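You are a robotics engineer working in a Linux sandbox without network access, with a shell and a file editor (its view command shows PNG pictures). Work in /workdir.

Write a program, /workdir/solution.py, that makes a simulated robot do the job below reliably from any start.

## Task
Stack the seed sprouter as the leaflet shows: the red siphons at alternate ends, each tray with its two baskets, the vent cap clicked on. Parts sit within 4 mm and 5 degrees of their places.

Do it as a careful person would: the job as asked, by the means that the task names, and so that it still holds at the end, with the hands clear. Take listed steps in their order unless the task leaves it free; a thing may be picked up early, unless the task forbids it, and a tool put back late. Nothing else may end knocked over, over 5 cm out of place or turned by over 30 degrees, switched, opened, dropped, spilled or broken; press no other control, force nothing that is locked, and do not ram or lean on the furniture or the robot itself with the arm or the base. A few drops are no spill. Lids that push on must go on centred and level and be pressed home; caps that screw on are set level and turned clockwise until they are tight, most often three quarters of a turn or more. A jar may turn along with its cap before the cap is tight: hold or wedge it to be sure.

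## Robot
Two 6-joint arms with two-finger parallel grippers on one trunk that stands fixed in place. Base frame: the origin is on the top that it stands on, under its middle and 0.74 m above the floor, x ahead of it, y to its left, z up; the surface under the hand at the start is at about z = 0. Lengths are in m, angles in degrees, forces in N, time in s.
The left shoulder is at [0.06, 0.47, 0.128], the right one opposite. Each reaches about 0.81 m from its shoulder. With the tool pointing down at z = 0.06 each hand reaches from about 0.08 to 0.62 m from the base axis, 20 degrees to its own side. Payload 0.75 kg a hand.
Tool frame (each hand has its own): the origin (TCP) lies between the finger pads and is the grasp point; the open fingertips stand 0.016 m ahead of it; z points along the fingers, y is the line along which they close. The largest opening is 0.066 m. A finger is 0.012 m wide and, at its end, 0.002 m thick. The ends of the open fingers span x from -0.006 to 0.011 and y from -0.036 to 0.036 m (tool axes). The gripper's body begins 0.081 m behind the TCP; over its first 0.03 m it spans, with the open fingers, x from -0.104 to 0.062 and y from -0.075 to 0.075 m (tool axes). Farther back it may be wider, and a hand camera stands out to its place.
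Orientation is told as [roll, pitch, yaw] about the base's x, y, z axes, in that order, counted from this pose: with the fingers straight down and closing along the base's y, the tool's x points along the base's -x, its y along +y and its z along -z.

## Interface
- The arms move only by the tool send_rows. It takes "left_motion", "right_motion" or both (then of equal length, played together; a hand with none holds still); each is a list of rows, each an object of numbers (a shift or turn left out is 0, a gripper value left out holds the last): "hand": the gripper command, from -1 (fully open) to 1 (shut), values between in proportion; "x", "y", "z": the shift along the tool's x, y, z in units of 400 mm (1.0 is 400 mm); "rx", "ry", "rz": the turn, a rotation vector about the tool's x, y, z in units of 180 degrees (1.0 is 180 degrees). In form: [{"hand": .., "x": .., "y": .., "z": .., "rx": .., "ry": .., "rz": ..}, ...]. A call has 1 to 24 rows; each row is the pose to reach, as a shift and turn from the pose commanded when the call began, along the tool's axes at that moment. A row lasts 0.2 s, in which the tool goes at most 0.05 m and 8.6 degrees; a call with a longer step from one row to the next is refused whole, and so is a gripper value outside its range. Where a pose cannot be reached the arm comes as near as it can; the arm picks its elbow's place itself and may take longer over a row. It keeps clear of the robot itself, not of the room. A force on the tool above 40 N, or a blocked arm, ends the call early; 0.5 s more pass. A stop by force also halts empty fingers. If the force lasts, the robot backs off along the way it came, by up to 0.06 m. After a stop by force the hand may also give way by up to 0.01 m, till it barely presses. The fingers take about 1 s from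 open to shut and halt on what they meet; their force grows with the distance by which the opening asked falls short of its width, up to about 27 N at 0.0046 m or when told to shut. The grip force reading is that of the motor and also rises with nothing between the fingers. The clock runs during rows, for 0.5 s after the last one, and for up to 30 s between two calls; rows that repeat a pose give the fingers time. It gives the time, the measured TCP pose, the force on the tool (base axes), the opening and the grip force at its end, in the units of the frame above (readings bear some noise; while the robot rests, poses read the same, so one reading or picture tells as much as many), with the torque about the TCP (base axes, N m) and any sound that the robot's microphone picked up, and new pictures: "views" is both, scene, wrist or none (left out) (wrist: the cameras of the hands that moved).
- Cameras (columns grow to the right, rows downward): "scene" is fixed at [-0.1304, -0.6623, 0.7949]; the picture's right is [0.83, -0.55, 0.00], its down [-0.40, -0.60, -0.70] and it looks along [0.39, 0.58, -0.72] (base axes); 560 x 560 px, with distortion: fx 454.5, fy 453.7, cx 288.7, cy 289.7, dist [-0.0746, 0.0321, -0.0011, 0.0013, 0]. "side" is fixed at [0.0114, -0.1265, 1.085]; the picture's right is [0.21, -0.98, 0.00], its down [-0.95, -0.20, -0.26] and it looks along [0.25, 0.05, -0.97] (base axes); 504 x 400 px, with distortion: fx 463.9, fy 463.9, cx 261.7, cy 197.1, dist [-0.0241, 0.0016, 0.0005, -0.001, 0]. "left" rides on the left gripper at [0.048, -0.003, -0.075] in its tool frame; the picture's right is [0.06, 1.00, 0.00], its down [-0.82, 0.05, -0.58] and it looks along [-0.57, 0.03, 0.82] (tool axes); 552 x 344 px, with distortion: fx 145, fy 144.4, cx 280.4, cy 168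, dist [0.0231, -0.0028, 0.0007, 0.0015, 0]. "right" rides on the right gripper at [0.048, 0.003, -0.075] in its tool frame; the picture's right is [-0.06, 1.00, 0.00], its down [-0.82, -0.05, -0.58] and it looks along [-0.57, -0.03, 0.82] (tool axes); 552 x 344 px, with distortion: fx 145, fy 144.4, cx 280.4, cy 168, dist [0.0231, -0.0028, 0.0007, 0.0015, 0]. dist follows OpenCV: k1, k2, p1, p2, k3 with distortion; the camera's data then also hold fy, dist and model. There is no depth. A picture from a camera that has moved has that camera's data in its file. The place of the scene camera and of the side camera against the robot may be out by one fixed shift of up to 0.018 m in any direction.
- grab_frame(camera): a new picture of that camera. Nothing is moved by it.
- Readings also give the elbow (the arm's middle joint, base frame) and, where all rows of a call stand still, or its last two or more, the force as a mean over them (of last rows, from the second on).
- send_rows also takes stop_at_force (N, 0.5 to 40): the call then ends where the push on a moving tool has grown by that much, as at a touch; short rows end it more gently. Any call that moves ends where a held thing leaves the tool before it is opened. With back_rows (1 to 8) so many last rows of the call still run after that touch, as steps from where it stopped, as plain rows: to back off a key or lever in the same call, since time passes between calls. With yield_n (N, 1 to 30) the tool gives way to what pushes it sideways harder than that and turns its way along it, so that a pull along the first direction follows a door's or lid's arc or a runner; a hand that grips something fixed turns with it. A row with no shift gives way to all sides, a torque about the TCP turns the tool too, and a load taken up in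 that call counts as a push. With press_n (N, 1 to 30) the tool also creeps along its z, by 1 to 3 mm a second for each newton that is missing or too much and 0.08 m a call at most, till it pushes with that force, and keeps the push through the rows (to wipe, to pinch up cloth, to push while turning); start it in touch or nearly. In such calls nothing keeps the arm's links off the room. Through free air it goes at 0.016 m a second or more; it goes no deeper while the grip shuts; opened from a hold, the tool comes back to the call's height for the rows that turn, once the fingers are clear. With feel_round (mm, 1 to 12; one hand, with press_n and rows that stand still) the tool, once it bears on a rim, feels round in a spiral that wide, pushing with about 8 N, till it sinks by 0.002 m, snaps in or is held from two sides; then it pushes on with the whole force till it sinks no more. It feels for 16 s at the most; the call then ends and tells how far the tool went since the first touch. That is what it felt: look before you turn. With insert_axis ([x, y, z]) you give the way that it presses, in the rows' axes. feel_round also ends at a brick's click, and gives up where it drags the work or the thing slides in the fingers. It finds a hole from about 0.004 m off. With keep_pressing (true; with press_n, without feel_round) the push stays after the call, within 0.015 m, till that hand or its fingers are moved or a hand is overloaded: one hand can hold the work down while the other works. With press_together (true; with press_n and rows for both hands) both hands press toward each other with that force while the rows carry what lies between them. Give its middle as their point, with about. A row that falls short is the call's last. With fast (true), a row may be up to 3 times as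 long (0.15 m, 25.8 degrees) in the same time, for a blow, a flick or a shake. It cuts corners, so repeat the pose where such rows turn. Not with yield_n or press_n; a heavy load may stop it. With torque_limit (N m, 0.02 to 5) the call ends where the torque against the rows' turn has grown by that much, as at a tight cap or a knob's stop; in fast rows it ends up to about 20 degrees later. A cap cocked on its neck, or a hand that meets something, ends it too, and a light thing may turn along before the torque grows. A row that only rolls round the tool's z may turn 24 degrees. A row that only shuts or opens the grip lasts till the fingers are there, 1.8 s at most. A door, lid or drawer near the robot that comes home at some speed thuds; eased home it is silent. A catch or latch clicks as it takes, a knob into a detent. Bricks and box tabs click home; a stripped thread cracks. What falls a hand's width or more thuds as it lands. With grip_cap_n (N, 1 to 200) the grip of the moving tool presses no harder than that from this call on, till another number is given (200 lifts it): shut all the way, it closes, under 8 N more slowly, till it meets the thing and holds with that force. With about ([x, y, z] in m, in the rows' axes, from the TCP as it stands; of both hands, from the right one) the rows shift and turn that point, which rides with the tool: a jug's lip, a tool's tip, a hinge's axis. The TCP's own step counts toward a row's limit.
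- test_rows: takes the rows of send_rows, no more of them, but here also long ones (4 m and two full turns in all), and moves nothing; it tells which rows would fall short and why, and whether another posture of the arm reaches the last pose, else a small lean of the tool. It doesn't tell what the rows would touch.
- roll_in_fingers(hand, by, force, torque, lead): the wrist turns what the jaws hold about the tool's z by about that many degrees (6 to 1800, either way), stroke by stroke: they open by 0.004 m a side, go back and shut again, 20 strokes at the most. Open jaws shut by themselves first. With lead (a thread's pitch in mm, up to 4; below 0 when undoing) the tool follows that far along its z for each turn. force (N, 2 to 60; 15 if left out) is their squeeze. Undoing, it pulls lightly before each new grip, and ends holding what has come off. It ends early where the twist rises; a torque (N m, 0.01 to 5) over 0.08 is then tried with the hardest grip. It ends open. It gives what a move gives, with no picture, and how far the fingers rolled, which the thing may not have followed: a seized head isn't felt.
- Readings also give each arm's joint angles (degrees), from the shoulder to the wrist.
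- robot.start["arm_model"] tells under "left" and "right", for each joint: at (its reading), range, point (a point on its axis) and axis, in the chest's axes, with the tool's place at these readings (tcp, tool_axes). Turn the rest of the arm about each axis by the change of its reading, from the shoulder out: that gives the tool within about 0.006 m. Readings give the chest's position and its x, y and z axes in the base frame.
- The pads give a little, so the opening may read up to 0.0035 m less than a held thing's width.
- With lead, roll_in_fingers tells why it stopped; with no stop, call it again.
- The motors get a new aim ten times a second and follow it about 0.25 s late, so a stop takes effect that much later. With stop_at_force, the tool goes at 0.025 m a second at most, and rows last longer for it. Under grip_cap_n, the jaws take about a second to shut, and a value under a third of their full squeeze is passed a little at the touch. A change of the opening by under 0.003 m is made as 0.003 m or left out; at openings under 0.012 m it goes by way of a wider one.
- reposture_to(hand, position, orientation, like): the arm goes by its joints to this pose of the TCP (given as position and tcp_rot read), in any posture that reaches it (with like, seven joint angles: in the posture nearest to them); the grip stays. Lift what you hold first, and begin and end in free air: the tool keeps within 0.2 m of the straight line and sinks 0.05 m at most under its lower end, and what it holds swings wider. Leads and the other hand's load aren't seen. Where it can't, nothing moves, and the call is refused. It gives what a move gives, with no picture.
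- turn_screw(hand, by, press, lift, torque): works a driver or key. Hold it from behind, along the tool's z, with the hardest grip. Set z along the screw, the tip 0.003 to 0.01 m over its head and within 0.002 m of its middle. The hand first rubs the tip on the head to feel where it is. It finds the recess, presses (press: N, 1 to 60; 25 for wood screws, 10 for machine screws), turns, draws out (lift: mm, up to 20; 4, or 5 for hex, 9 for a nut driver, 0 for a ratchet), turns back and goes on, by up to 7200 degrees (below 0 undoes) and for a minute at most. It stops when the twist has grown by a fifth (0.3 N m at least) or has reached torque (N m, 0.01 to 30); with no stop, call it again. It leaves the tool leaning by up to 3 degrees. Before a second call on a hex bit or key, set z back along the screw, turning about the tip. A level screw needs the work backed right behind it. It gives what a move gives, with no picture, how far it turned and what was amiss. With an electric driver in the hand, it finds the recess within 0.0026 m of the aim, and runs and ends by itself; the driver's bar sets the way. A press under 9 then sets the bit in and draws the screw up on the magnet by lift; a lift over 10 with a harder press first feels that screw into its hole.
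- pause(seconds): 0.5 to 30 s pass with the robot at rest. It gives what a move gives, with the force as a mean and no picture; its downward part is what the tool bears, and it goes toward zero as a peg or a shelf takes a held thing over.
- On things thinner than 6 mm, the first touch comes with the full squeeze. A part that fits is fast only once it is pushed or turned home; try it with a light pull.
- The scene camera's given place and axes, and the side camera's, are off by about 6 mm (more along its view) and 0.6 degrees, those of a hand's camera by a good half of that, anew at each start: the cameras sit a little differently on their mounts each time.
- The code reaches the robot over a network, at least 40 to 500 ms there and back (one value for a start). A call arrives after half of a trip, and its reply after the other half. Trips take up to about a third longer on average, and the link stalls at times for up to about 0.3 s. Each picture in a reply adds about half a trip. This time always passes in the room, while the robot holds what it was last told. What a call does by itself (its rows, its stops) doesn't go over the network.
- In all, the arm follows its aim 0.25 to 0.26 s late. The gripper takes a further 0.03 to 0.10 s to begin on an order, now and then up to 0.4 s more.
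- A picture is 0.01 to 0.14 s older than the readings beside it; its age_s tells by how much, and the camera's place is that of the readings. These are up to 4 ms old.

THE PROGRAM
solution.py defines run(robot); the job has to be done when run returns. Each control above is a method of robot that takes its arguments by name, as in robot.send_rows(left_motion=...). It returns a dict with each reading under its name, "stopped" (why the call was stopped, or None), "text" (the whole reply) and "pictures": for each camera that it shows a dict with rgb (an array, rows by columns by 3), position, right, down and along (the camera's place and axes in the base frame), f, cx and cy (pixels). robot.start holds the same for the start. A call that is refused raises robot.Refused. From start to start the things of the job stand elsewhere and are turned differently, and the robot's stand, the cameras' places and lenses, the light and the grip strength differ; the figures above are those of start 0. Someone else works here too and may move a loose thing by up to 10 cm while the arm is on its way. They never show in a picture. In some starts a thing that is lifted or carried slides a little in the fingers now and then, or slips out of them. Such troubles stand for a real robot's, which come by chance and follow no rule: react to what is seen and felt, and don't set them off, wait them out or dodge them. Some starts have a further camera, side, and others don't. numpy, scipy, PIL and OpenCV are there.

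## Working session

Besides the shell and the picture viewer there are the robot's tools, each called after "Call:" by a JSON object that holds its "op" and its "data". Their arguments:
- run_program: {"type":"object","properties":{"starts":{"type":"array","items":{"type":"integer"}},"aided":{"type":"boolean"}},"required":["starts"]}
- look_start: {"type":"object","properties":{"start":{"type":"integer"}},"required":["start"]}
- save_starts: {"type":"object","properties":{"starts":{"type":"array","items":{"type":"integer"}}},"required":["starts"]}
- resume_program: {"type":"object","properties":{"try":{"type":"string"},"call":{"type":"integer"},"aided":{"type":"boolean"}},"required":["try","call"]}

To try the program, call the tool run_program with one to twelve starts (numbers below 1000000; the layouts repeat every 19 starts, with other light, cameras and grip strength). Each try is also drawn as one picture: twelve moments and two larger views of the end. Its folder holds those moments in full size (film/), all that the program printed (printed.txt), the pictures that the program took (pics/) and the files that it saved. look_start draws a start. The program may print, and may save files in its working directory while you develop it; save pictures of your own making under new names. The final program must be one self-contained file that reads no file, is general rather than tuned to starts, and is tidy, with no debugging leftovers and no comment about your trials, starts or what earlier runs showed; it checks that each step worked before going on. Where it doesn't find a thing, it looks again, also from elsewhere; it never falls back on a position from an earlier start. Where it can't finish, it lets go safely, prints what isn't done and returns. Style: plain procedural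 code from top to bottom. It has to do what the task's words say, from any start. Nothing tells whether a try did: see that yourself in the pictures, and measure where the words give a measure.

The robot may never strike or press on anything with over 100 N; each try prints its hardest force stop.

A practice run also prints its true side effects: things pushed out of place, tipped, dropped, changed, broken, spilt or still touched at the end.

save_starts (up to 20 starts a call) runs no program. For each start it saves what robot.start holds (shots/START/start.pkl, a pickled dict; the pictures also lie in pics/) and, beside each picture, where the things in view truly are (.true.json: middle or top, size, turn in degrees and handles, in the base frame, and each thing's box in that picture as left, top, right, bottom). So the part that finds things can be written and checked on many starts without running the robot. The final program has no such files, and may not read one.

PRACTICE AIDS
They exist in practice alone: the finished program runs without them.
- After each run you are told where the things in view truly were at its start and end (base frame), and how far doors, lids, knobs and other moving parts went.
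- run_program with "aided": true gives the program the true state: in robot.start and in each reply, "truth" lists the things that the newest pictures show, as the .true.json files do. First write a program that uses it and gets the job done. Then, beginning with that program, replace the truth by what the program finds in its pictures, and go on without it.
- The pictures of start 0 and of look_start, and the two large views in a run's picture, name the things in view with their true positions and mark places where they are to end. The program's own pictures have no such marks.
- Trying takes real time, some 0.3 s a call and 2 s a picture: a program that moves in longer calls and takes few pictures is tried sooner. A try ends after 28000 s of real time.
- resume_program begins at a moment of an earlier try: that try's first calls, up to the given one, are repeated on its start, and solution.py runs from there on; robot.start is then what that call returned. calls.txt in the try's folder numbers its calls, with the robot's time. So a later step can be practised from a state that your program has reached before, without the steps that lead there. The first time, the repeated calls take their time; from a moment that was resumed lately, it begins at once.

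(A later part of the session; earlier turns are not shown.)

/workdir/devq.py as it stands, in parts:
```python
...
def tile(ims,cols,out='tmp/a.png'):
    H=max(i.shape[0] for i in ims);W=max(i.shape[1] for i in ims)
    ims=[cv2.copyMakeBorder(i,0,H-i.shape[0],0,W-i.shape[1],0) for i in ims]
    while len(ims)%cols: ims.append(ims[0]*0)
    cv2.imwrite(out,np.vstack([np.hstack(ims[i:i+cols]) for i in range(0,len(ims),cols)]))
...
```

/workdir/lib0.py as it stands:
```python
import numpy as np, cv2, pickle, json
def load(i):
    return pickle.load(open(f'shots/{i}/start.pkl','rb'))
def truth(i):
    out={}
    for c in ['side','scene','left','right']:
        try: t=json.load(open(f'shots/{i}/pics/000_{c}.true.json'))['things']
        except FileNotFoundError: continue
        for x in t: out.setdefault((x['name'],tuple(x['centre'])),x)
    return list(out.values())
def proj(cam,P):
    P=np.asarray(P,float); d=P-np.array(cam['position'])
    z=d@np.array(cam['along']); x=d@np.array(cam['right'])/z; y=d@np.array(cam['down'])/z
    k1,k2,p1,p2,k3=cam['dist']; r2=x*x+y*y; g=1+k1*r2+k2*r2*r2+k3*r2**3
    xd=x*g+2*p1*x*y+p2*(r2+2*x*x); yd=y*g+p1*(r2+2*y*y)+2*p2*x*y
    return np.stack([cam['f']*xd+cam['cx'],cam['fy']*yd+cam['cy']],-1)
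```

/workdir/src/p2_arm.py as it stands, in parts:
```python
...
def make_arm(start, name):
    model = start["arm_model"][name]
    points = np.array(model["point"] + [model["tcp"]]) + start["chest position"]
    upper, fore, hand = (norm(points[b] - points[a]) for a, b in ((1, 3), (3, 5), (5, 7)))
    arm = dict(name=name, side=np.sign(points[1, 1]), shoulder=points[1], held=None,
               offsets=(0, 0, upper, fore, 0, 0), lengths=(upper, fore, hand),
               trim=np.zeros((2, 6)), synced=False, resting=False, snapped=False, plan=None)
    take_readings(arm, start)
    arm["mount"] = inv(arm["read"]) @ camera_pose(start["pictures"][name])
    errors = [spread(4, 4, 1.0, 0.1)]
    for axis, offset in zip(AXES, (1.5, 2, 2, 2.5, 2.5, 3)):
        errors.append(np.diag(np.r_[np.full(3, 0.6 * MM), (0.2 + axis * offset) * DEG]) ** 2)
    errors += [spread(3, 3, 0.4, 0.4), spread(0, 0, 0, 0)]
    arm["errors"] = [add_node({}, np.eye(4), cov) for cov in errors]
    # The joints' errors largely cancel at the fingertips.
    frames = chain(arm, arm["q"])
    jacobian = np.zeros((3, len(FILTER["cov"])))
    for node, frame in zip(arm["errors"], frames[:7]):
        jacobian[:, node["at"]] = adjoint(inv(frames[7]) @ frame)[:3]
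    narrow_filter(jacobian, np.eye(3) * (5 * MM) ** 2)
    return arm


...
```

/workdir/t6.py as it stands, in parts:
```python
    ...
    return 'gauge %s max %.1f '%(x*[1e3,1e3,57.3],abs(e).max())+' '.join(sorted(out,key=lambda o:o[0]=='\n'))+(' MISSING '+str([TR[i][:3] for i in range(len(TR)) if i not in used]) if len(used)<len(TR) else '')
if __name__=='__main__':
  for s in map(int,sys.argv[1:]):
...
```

Call:
{"op": "run_program", "data": {"starts": [0,5,17], "aided": true}}

```text
start 0: the program ran to its end; ended at 1115 s after 563 calls; force stops 0; side effects: none; picture: runs/014_start0/film.png
truly, at the start (base frame, m): sprouter dish middle [0.23, -0.02, 0.026], turned -90.0 degrees; sprouter tray middle [0.09, 0.227, 0.023], turned 34.0 degrees; siphon cap middle [0.133, 0.076, 0.015], turned -96.0 degrees; green seed basket middle [0.446, 0.252, 0.015], turned 113.0 degrees; green seed basket middle [0.44, 0.113, 0.015], turned -90.0 degrees; sprouter tray middle [0.07, -0.303, 0.023], turned 175.0 degrees; siphon cap middle [0.126, 0.028, 0.015], turned 156.0 degrees; orange seed basket middle [0.373, 0.011, 0.015], turned -99.0 degrees; orange seed basket middle [0.393, -0.085, 0.015], turned -122.0 degrees; sprouter tray middle [0.293, 0.247, 0.023], turned -90.0 degrees; siphon cap middle [0.126, -0.032, 0.015], turned 75.0 degrees; purple seed basket middle [0.353, -0.195, 0.015], turned 6.0 degrees; purple seed basket middle [0.361, -0.308, 0.015], turned -1.0 degrees; sprouter lid middle [0.244, -0.275, 0.014], turned -83.0 degrees; vent cap middle [0.093, -0.136, 0.011], turned 72.0 degrees; sprouter leaflet middle [0.554, -0.29, 0.133], turned -90.0 degrees
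truly, at the end (base frame, m): sprouter dish middle [0.23, -0.02, 0.026], turned -90.0 degrees; sprouter tray middle [0.231, -0.018, 0.152], turned -90.0 degrees; siphon cap middle [0.133, 0.076, 0.015], turned -96.0 degrees; green seed basket middle [0.231, -0.028, 0.071], turned 90.0 degrees; green seed basket middle [0.231, 0.037, 0.071], turned 90.0 degrees; sprouter tray middle [0.23, -0.018, 0.111], turned 90.0 degrees; siphon cap middle [0.23, -0.082, 0.071], turned 20.0 degrees; orange seed basket middle [0.231, -0.012, 0.112], turned 90.0 degrees; orange seed basket middle [0.23, -0.074, 0.112], turned -90.0 degrees; sprouter tray middle [0.23, -0.019, 0.07], turned -90.0 degrees; siphon cap middle [0.231, 0.046, 0.112], turned 113.0 degrees; purple seed basket middle [0.23, 0.039, 0.153], turned 90.0 degrees; purple seed basket middle [0.23, -0.024, 0.153], turned 90.0 degrees; sprouter lid middle [0.244, -0.275, 0.014], turned -83.0 degrees; vent cap middle [0.093, -0.136, 0.011], turned 72.0 degrees; sprouter leaflet middle [0.554, -0.29, 0.133], turned -90.0 degrees
the green basket is not where it was; trying again
the green basket is not where it was; trying again
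the green basket is not where it was; trying again
the green basket is not where it was; trying again
the green basket is not where it was; trying again
the green basket is not where it was; trying again
the green basket is not where it was; trying again
the siphon does not go home; trying again
the right arm has no free way; trying again
the right arm has no free way; trying again
the right arm has no free way; trying again
the right arm has no free way; trying again
the right arm has no free way; trying again
the right arm has no free way; trying again
the right arm has no free way; trying again
the right arm has no free way; trying again
Not stacked: siphon, lid, vent cap

start 5: the program ran to its end; ended at 484 s after 270 calls; force stops 10, the hardest at 51 N; side effects: wj basket00 is still touched; wj siphon2 is still touched; wj basket01 is still touched; picture: runs/014_start5/film.png
truly, at the start (base frame, m): sprouter dish middle [0.328, -0.026, 0.026], turned -88.0 degrees; sprouter tray middle [0.17, 0.255, 0.023], turned -148.0 degrees; siphon cap middle [0.177, -0.011, 0.015], turned 52.0 degrees; green seed basket middle [0.372, 0.366, 0.015], turned 32.0 degrees; green seed basket middle [0.594, 0.156, 0.015], turned -94.0 degrees; sprouter tray middle [0.153, -0.246, 0.023], turned -121.0 degrees; siphon cap middle [0.124, -0.044, 0.015], turned 143.0 degrees; orange seed basket middle [0.587, 0.006, 0.015], turned 167.0 degrees; orange seed basket middle [0.494, -0.07, 0.015], turned 177.0 degrees; sprouter tray middle [0.378, 0.187, 0.023], turned -94.0 degrees; siphon cap middle [0.239, 0.046, 0.015], turned -90.0 degrees; purple seed basket middle [0.457, -0.195, 0.015], turned -174.0 degrees; purple seed basket middle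 [0.445, -0.322, 0.015], turned -127.0 degrees; sprouter lid middle [0.311, -0.272, 0.014], turned -93.0 degrees; vent cap middle [0.231, -0.113, 0.011], turned -8.0 degrees; sprouter leaflet middle [0.654, -0.299, 0.133], turned -90.0 degrees
truly, at the end (base frame, m): sprouter dish middle [0.328, -0.026, 0.026], turned -88.0 degrees; sprouter tray middle [0.351, -0.234, 0.032], turned -18.0 degrees; siphon cap middle [0.177, -0.011, 0.015], turned 52.0 degrees; green seed basket middle [0.299, -0.216, 0.033], turned -18.0 degrees; green seed basket middle [0.358, -0.235, 0.033], turned -18.0 degrees; sprouter tray middle [0.153, -0.246, 0.023], turned -121.0 degrees; siphon cap middle [0.124, -0.044, 0.015], turned 143.0 degrees; orange seed basket middle [0.587, 0.006, 0.015], turned 167.0 degrees; orange seed basket middle [0.494, -0.07, 0.015], turned 177.0 degrees; sprouter tray middle [0.378, 0.187, 0.023], turned -94.0 degrees; siphon cap middle [0.392, -0.269, 0.04], turned -105.0 degrees; purple seed basket middle [0.469, -0.187, 0.015], turned -166.0 degrees; purple seed basket middle [0.456, -0.327, 0.015], turned -124.0 degrees; sprouter lid middle [0.286, -0.279, 0.014], turned -93.0 degrees; vent cap middle [0.231, -0.113, 0.011], turned -8.0 degrees; sprouter leaflet middle [0.654, -0.299, 0.133], turned -90.0 degrees
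the tray is not where it was; trying again
the tray is not where it was; trying again
the siphon does not go home; trying again
the right arm was stopped on its way; trying again
the right arm was stopped on its way; trying again
the right arm was stopped on its way; trying again
the right arm was stopped on its way; trying again
the right arm was stopped on its way; trying again
the right arm was stopped on its way; trying again
the right arm was stopped on its way; trying again
the right arm was stopped on its way
the right arm was stopped on its way
the right arm was stopped on its way
Not stacked: siphon, tray, orange basket, orange basket, siphon, tray, purple basket, purple basket, siphon, lid, vent cap

start 17: the program ran to its end; ended at 507 s after 289 calls; force stops 2, the hardest at 41 N; side effects: wj siphon0 is still touched; picture: runs/014_start17/film.png
truly, at the start (base frame, m): sprouter dish middle [0.282, 0.023, 0.026], turned -85.0 degrees; sprouter tray middle [0.139, 0.251, 0.023], turned -31.0 degrees; siphon cap middle [0.118, 0.095, 0.015], turned -129.0 degrees; green seed basket middle [0.55, 0.312, 0.015], turned 59.0 degrees; green seed basket middle [0.533, 0.153, 0.015], turned -105.0 degrees; sprouter tray middle [0.13, -0.206, 0.023], turned -147.0 degrees; siphon cap middle [0.092, -0.084, 0.015], turned 131.0 degrees; orange seed basket middle [0.424, 0.117, 0.015], turned 10.0 degrees; orange seed basket middle [0.425, -0.012, 0.015], turned -23.0 degrees; sprouter tray middle [0.33, 0.291, 0.023], turned -88.0 degrees; siphon cap middle [0.162, 0.099, 0.015], turned -104.0 degrees; purple seed basket middle [0.451, -0.148, 0.015], turned 8.0 degrees; purple seed basket middle [0.415, -0.378, 0.015], turned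 151.0 degrees; sprouter lid middle [0.306, -0.204, 0.014], turned -100.0 degrees; vent cap middle [0.098, -0.032, 0.011], turned 145.0 degrees; sprouter leaflet middle [0.604, -0.24, 0.133], turned -90.0 degrees
truly, at the end (base frame, m): sprouter dish middle [0.282, 0.023, 0.026], turned -85.0 degrees; sprouter tray middle [0.139, 0.251, 0.023], turned -31.0 degrees; siphon cap middle [0.101, -0.124, 0.032], turned -15.0 degrees; green seed basket middle [0.045, -0.133, 0.024], turned 30.0 degrees; green seed basket middle [0.108, -0.096, 0.038], turned 32.0 degrees; sprouter tray middle [0.142, -0.238, 0.023], turned -159.0 degrees; siphon cap middle [0.05, -0.023, 0.015], turned 136.0 degrees; orange seed basket middle [0.424, 0.117, 0.015], turned 10.0 degrees; orange seed basket middle [0.425, -0.012, 0.015], turned -23.0 degrees; sprouter tray middle [0.092, -0.105, 0.023], turned 30.0 degrees; siphon cap middle [0.147, -0.073, 0.024], turned -45.0 degrees; purple seed basket middle [0.451, -0.148, 0.015], turned 8.0 degrees; purple seed basket middle [0.415, -0.378, 0.015], turned 151.0 degrees; sprouter lid middle [0.306, -0.204, 0.014], turned -100.0 degrees; vent cap middle [0.089, -0.01, 0.011], turned 148.0 degrees; sprouter leaflet middle [0.604, -0.24, 0.133], turned -90.0 degrees
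the siphon does not go home; trying again
the siphon is not where it was; trying again
the siphon is not where it was; trying again
the stack is not where it was; trying again
the left arm does not reach; trying again
the left arm does not reach; trying again
the left arm does not reach; trying again
the left arm was stopped on its way; trying again
the left arm does not reach
the left arm does not reach
the left arm was stopped on its way
Not stacked: siphon, tray, orange basket, orange basket, siphon, tray, purple basket, purple basket, siphon, lid, vent cap
```

```bash
cd /workdir && grep -n -A200 'PICK siphon' runs/014_start17/dbg.txt | head -110 | cut -c1-230
```

```text
49:PICK siphon [0.159, 0.096, 0.0] left (0, 8, 0, (1.3)) call 117 t 197.8
50-   look 120 thing 0.96/1.00 base -   TRUE [0.162, 0.099] yaw -104.0 tilt 0 z [0.0, 0.029]
51-   look 122 thing 0.92/1.00 base -   TRUE [0.162, 0.099] yaw -104.0 tilt 0 z [0.0, 0.029]
52-   settle 3 [ -1.3   0.6   0.7 | -0.0  -0.1   0.1] -> [  0.3   1.5   0.8 |  0.2  -0.5  -0.5]
53-   settle 1 [  0.1   0.9  -0.5 |  0.3   0.0  -0.1] -> [  0.4   0.3  -0.4 |  0.1  -0.1  -0.2]
54-   grip 17.7
55-   look 129 thing 1.00/0.39 base -  SLID[  0.2  -1.2   0.8 | -0.8  -0.1   0.0] TRUE [0.162, 0.098] yaw -103.0 tilt 0 z [0.0, 0.029]
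56-   look 131 thing 1.00/0.41 base -  d[ -0.2   0.1   0.0 | -0.7   0.0  -0.1] TRUE [0.161, 0.097] yaw -103.0 tilt 0 z [0.059, 0.088]
57-  PLACE on tray call 131
58-   look 134 thing 1.00/0.42 base 0.81/0.39 rel[ -0.1  -0.0  61.6 |  1.0  -1.5   0.1] d[ -0.1   0.3   0.4 |  0.9  -1.4  -0.2] TRUE [0.287, -0.043] yaw 171.0 tilt 2 z [0.116, 0.145]
59-  LOWER nudge [0. 0. 0.]
60-   look 136 thing 1.00/0.20 base 1.00/0.25 rel[ -1.2  -0.2  19.7 |  0.2  -0.9   0.2] d[ -0.1  -0.1   0.1 |  0.1  -0.8   0.1] TRUE [0.288, -0.042] yaw 171.0 tilt 2 z [0.073, 0.103]
61-   settle 5 [  0.6  -1.8   0.2 |  0.2  -0.0  -0.2] -> [ -0.2   0.6  -1.6 |  0.2  -0.1   0.1]
62-   dip 142 rel[  2.6   1.2  18.8 | -0.0  -0.7  -0.1] F [-6.7, 12.5, 10.2]
63-   look 143 thing 1.00/0.18 base 1.00/0.26 rel[  2.5   1.0  19.0 |  0.1  -0.9  -0.1] d[ -0.1  -0.1   0.1 |  0.1  -0.3   0.0] TRUE [0.289, -0.045] yaw 171.0 tilt 5 z [0.072, 0.103]
64-   look 145 thing 1.00/0.19 base 1.00/0.28 rel[  3.3   1.0  25.1 |  0.4  -1.0  -0.2] d[ -0.0  -0.1   0.1 |  0.1  -0.0   0.0] TRUE [0.29, -0.047] yaw 171.0 tilt 5 z [0.078, 0.109]
65-  LOWER nudge [1.5 0.  0. ]
66-   look 147 thing 1.00/0.19 base 1.00/0.26 rel[  0.8  -0.8  20.1 |  0.0  -0.4  -0.2] d[ -0.1  -0.0   0.2 |  0.0  -0.4  -0.0] TRUE [0.288, -0.044] yaw 171.0 tilt 6 z [0.072, 0.104]
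67-   settle 2 [  1.1  -1.2  -0.1 | -0.3  -0.2   0.2] -> [  0.4  -0.2  -0.6 | -0.1  -0.1   0.2]
68-   dip 150 rel[  2.7   0.4  18.7 |  0.0  -0.6  -0.2] F [-6.0, 11.9, 9.3]
69-   look 151 thing 1.00/0.21 base 1.00/0.25 rel[  2.7   0.3  19.0 |  0.1  -0.8  -0.3] d[ -0.1   0.0   0.2 |  0.0  -0.2  -0.0] TRUE [0.289, -0.046] yaw 171.0 tilt 9 z [0.071, 0.103]
70-   look 153 thing 1.00/0.21 base 1.00/0.26 rel[  2.4  -0.2  21.8 | -0.0  -0.3  -0.2] d[  0.2   0.0  -0.1 | -0.0   0.3   0.0] TRUE [0.289, -0.045] yaw 171.0 tilt 10 z [0.074, 0.106]
71-  LOWER nudge [-1.11  1.01  0.  ]
72-   look 155 thing 1.00/0.21 base 1.00/0.27 rel[  0.2   1.9  19.8 |  0.1  -0.2  -0.0] d[ -0.1  -0.0   0.1 |  0.0  -0.1  -0.0] TRUE [0.291, -0.043] yaw 171.0 tilt 10 z [0.072, 0.104]
73-   settle 2 [ -0.7   0.6   0.1 | -0.5  -0.2   0.0] -> [  0.3  -0.0   1.0 | -0.1  -0.2   0.1]
74-   dip 158 rel[ -1.6  -0.2   8.4 | -0.2   0.4  -0.2] F [-6.4, 15.0, 2.7]
75-   look 160 thing - base 1.00/0.21 rel[ -1.2  -0.3   6.9 |  0.3  -0.6   0.2] d[  0.0   0.0   0.0 |  0.0  -0.0   0.0] TRUE [0.288, -0.042] yaw 172.0 tilt 9 z [0.059, 0.091]
76-   look 162 thing 1.00/0.19 base 0.03/0.27 rel[ -1.7  -0.8  22.0 |  0.3  -0.4   0.1] d[ -0.1  -0.0   0.0 |  0.0  -0.0   0.1] TRUE [0.288, -0.042] yaw 171.0 tilt 9 z [0.074, 0.107]
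77-  LOWER nudge [ 0.13 -1.49  0.  ]
78-   look 164 thing 1.00/0.19 base 0.06/0.23 rel[ -1.0  -1.9  17.4 | -0.3   0.1  -0.2] d[ -0.0  -0.0   0.0 |  0.0   0.0   0.1] TRUE [0.287, -0.043] yaw 171.0 tilt 10 z [0.069, 0.102]
79-   settle 2 [  0.9  -1.7   2.6 | -0.7  -0.6   0.2] -> [  0.1  -0.1   2.4 | -0.1  -0.2   0.1]
80-   dip 167 rel[  1.3  -0.6  12.4 | -0.1  -0.2  -0.1] F [-1.4, 4.8, 7.6]
81-   look 168 thing 1.00/0.19 base 0.73/0.25 rel[  1.2   2.1  12.4 | -0.1  -0.2   2.2] d[ -0.0  -0.0   0.0 | -0.0  -0.0   0.1] TRUE [0.288, -0.045] yaw 171.0 tilt 9 z [0.064, 0.097]
82-   look 170 thing 1.00/0.19 base 0.13/0.30 rel[  2.0   2.5  25.0 |  0.0  -0.3   2.3] d[ -0.0  -0.0   0.0 |  0.0  -0.1   0.0] TRUE [0.289, -0.046] yaw 171.0 tilt 9 z [0.077, 0.109]
83-  LOWER nudge [0.91 1.19 0.  ]
84-   look 172 thing 1.00/0.18 base 0.65/0.27 rel[  1.5   5.0  19.5 | -0.2  -0.4   3.1] d[ -0.0   0.0   0.1 | -0.0  -0.1   0.0] TRUE [0.287, -0.046] yaw 169.0 tilt 9 z [0.072, 0.104]
85-   settle 2 [ -3.6  -0.2   0.5 | -0.3  -0.5  -3.1] -> [ -0.4   0.1  -0.3 | -0.1   0.2  -0.0]
86-   dip 175 rel[  1.2   2.1  12.7 |  0.2   0.1   0.0] F [-0.7, 2.8, 9.4]
87-   look 176 thing 1.00/0.19 base 0.71/0.25 rel[  1.2   1.8  12.7 |  0.2   0.1   1.3] d[ -0.0  -0.0   0.0 | -0.0  -0.0   0.1] TRUE [0.284, -0.046] yaw 166.0 tilt 10 z [0.065, 0.097]
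88-   look 178 thing 1.00/0.18 base 0.40/0.29 rel[  2.6   2.6  26.4 |  0.3  -0.1   1.2] d[ -0.0   0.0   0.0 | -0.0  -0.0  -0.0] TRUE [0.285, -0.047] yaw 166.0 tilt 9 z [0.078, 0.11]
89-PRINT 178 the siphon does not go home; trying again
90-  PLACE on table call 180
91-   look 182 thing 1.00/0.37 base - rel[ 18.5   5.1  66.2 | -0.4  -4.0   0.9] SLID[  1.5   0.1   1.5 |  0.1  -2.5  -0.1] TRUE [0.154, -0.087] yaw -119.0 tilt 1 z [0.063, 0.093]
92-  LOWER nudge [0. 0. 0.]
93-   look 184 thing 0.93/0.45 base - rel[  6.0   1.0  22.8 | -0.3  15.6  -0.1] SLID[ -4.5   0.5   0.2 |  0.7  17.2  -0.0] TRUE [0.144, -0.089] yaw -121.0 tilt 24 z [0.017, 0.053]
94-   settle 12 [ -5.0  -1.2 -16.1 | -4.6 -15.1   0.2] -> [ -4.8   4.8 -11.7 |  1.2   0.7   0.6]
95-   dip 197 rel[  7.0  -4.9  15.9 | -1.2  -1.3  -1.2] F [3.5, 19.9, 29.9]
96-   look 198 thing 0.22/0.48 base - rel[  6.9  -4.9  15.8 | -1.2  -1.3  -1.2] d[  0.0   0.0   0.0 | -0.0  -0.0   0.0] TRUE [0.139, -0.094] yaw -125.0 tilt 29 z [0.012, 0.049]
97-   !! call 199 send_rows ["left hand out of reach, approached as far as the arm can: row 1 (row 1: the arm can't take that pose from this posture; short by 0.0 m and 5.0 degrees)"]
98-  DONE siphon False
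99:PICK siphon [0.135, -0.097, 0.0] left (0, 8, (0.4), (1.3)) call 200 t 330.6
100-   look 203 thing 0.32/1.00 base -   TRUE [0.139, -0.095] yaw -129.0 tilt 31 z [0.012, 0.047]
101-PRINT 203 the siphon is not where it was; trying again
102:PICK siphon [0.09, -0.086, 0.0] right (0, 8, (0.1), (1.6)) call 205 t 359.9
103-   look 210 thing 0.25/1.00 base -   TRUE [0.081, -0.078] yaw 130.0 tilt 0 z [0.0, 0.029]
104-PRINT 210 the siphon is not where it was; trying again
105:PICK siphon [0.115, 0.092, 0.0] left (0, 8, 0, (1.3)) call 212 t 388.3
106-   look 217 thing 0.95/1.00 base -   TRUE [0.118, 0.095] yaw -129.0 tilt 0 z [0.0, 0.029]
107-   look 219 thing 1.00/1.00 base -   TRUE [0.118, 0.095] yaw -129.0 tilt 0 z [0.0, 0.029]
108-   settle 12 [ -2.6  -3.2  26.4 |  2.2   1.1  -1.0] -> [  4.5   2.4  16.0 |  3.2   1.2   0.0]
109-   settle 12 [  0.5   5.2  10.2 |  3.2   0.3   1.0] -> [  0.3  -2.0  10.3 |  2.6   0.6  -0.1]
110-   grip 17.7
111-   look 246 thing 1.00/0.32 base -  d[  0.2   0.5   0.6 | -0.6  -0.2  -0.0] TRUE [0.119, 0.105] yaw -134.0 tilt 2 z [0.0, 0.03]
112-   look 248 thing 1.00/0.34 base -  d[  0.7  -0.0   0.0 | -0.7   0.1  -0.1] TRUE [0.117, 0.104] yaw -134.0 tilt 6 z [0.062, 0.094]
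113-  PLACE on tray call 248
114-   look 251 thing 1.00/0.33 base 0.02/0.33 rel[  8.7  10.4  58.2 | -1.0  12.2  -1.2] SLID[  1.3  -0.5   4.4 | -0.4   8.1   0.2] TRUE [0.275, -0.036] yaw -36.0 tilt 5 z [0.108, 0.139]
115-PRINT 251 the stack is not where it was; trying again
116-  PLACE on table call 252
117-   look 254 thing 0.92/0.33 base - rel[ 21.1 -11.5  49.0 |  0.1   5.4  -0.6] d[ -0.1   0.2   0.4 |  0.0   1.8   0.1] TRUE [0.103, -0.096] yaw -7.0 tilt 4 z [0.044, 0.075]
118-  LOWER nudge [0. 0. 0.]
119-   look 256 thing 0.93/0.35 base - rel[ 10.8  -6.8  42.0 |  1.1   5.7  -0.9] d[  0.0   0.0   0.1 | -0.1   0.3  -0.0] TRUE [0.105, -0.107] yaw -8.0 tilt 4 z [0.037, 0.068]
120-PRINT 256 the left arm does not reach; trying again
121-  PLACE on table call 257
122-   look 259 thing 0.85/0.35 base - rel[ 28.4 -13.9  47.2 | -1.1   2.7   0.1] d[ -0.1   0.2  -0.1 |  0.1   0.4  -0.2] TRUE [0.102, -0.088] yaw -8.0 tilt 5 z [0.042, 0.073]
123-  LOWER nudge [0. 0. 0.]
124-   look 261 thing 0.85/0.33 base - rel[ -5.1   1.5  36.5 |  3.9   9.1  -0.8] d[ -0.1   0.0   0.1 |  0.2   0.0  -0.2] TRUE [0.106, -0.125] yaw -11.0 tilt 5 z [0.032, 0.063]
125-PRINT 261 the left arm does not reach; trying again
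126-  PLACE on table call 262
127-   look 264 thing 1.00/0.32 base - rel[ 28.0 -14.4  65.6 |  1.8   4.7   0.8] SLID[  1.1   0.1   2.7 |  1.3  -0.9   0.3] TRUE [0.104, -0.09] yaw -10.0 tilt 6 z [0.058, 0.089]
128-  LOWER nudge [0. 0. 0.]
129-   look 266 thing 1.00/0.35 base - rel[  3.9 -12.0  36.8 |  0.4   7.5  -0.5] SLID[ -0.2   0.2  -1.0 | -0.4   1.5   0.0] TRUE [0.114, -0.111] yaw -13.0 tilt 4 z [0.03, 0.061]
130-PRINT 266 the left arm does not reach; trying again
131-  PLACE on table call 267
132-   look 269 thing 0.92/0.34 base - rel[ 41.6  -1.6  79.8 |  1.0   3.2  -0.6] d[ -0.4  -0.2  -0.4 | -0.6  -0.6   0.4] TRUE [0.086, -0.084] yaw -14.0 tilt 8 z [0.073, 0.105]
133-  LOWER nudge [0. 0. 0.]
134-   !! call 270 send_rows ['stops so far: 1, the hardest at 41 N', 'stopped in row 10 (left hand): the force on the tool passed its limit at 41 N (the readings are from after the stop); the commanded pose is now the measured on
135-PRINT 270 the left arm was stopped on its way; trying again
136-  PLACE on table call 271
137-   look 274 thing 1.00/0.31 base - rel[ 39.8 -26.4  52.0 | -2.5  -6.6   1.9] d[ -0.1  -0.0   0.2 |  0.0  -0.1  -0.2] TRUE [0.111, -0.075] yaw -11.0 tilt 25 z [0.04, 0.078]
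138-  LOWER nudge [0. 0. 0.]
139-   look 276 thing 1.00/0.31 base - rel[ 11.0   1.7  31.3 |  1.4   1.4   0.3] d[ -0.0   0.0  -0.1 |  0.0  -0.7  -0.2] TRUE [0.099, -0.113] yaw -15.0 tilt 16 z [0.022, 0.057]
140-PRINT 276 the left arm does not reach
141-  PLACE on table call 277
142-   look 279 thing 1.00/0.30 base - rel[ 26.0  -7.0  59.6 |  0.0  -3.9   1.0] d[  0.1  -0.0   0.1 | -0.0  -0.2   0.2] TRUE [0.1, -0.096] yaw -13.0 tilt 21 z [0.049, 0.086]
143-  LOWER nudge [0. 0. 0.]
144-   look 281 thing 0.92/0.33 base - rel[ -2.6   8.7  32.0 |  2.0   2.5  -0.0] SLID[  1.9  -0.2   1.1 | -0.3  -1.8   0.3] TRUE [0.1, -0.129] yaw -16.0 tilt 16 z [0.022, 0.057]
145-PRINT 281 the left arm does not reach
146-  PLACE on table call 282
147-   look 284 thing 0.81/0.33 base - rel[ 38.5 -14.7  46.4 | -1.6  -8.1   1.0] d[  0.3   0.2  -0.1 |  0.4  -0.5   0.1] TRUE [0.101, -0.083] yaw -13.0 tilt 26 z [0.034, 0.072]
148-  LOWER nudge [0. 0. 0.]
149-   look 286 thing 0.90/0.35 base - rel[ -9.9  11.8  26.2 |  2.2   4.2  -0.4] d[ -0.3  -0.1  -0.2 | -0.2   0.2  -0.1] TRUE [0.101, -0.137] yaw -17.0 tilt 14 z [0.017, 0.051]
150-   !! call 289 send_rows ['stops so far: 2, the hardest at 41 N', 'stopped in row 4 (left hand): the force on the tool passed its limit at 40 N (the readings are from after the stop); the commanded pose is now the measured one
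151-PRINT 289 the left arm was stopped on its way
152-PRINT 289 Not stacked: siphon, tray, orange basket, orange basket, siphon, tray, purple basket, purple basket, siphon, lid, vent cap
153-END t 507.4 calls 289 cpu 137.091461796
```

View /workdir/runs/014_start17/film.png

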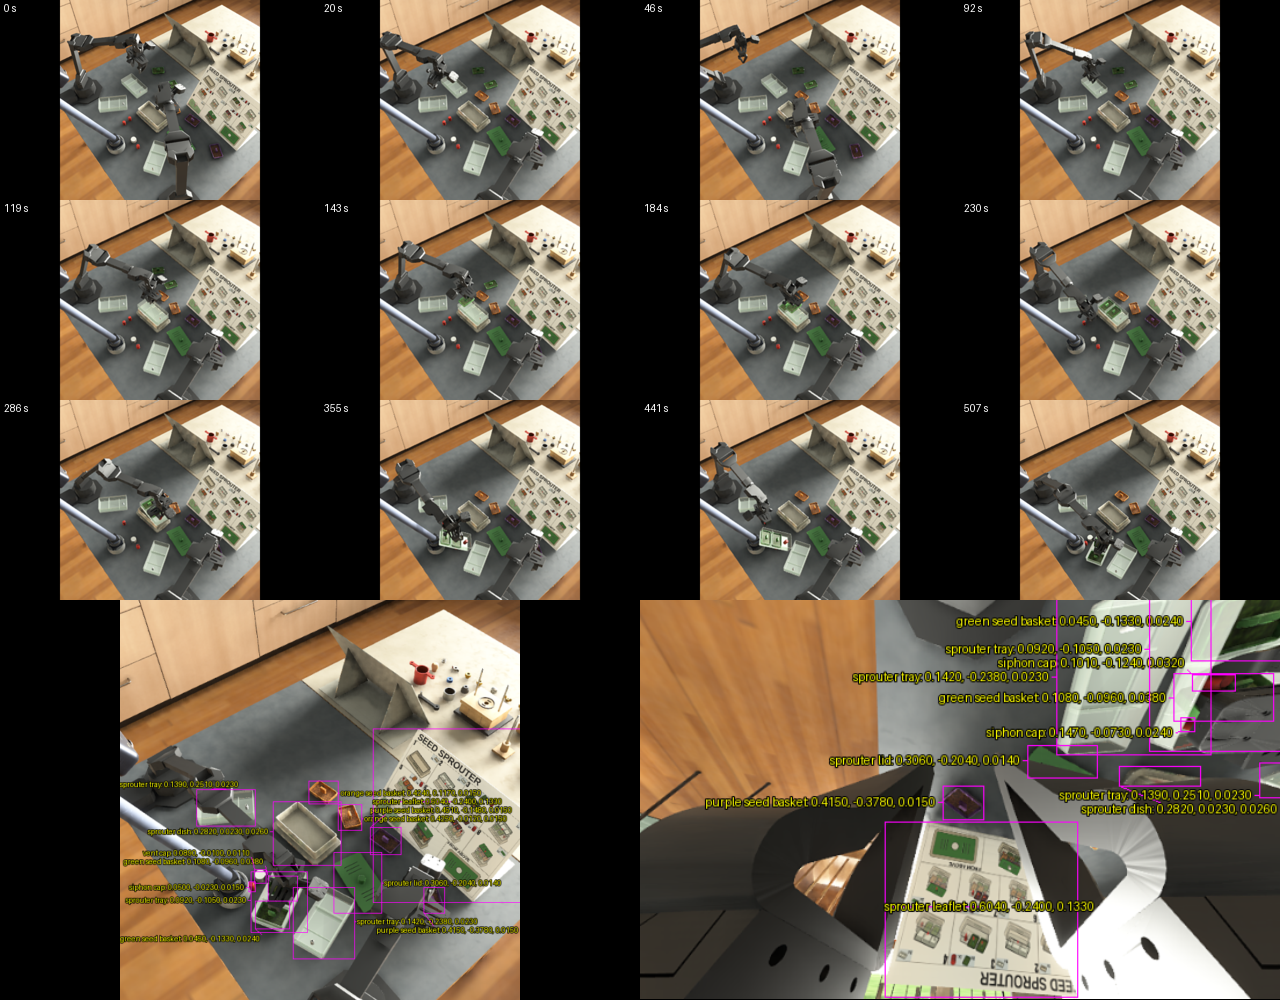

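```bash
cd /workdir && cat > z1.py <<'E'
from devq import *
def pic(run,n):
    L=pickle.load(open(f'runs/{run}/log.pkl','rb'))
    return [list(L[k][2]['pictures'].values())[0]['rgb'][...,::-1] for k in n]
if __name__=='__main__':
    run=sys.argv[1]; ns=list(map(int,sys.argv[2].split(','))); x0,y0,x1,y1,sc,cols=map(int,sys.argv[3].split(','))
    ims=[]
    for n,im in zip(ns,pic(run,ns)):
        c=cv2.resize(im[y0:y1,x0:x1],None,fx=sc,fy=sc,interpolation=cv2.INTER_CUBIC)
        c=(255*(c/255.)**0.7).astype(np.uint8); cv2.putText(c,str(n),(4,14),0,0.5,(0,255,0)); ims.append(c)
    tile(ims,cols)
E
python z1.py 014_start17 120,122,129,131,134,136,143,160 235,110,325,235,4,4
```

```text
(no output)
```

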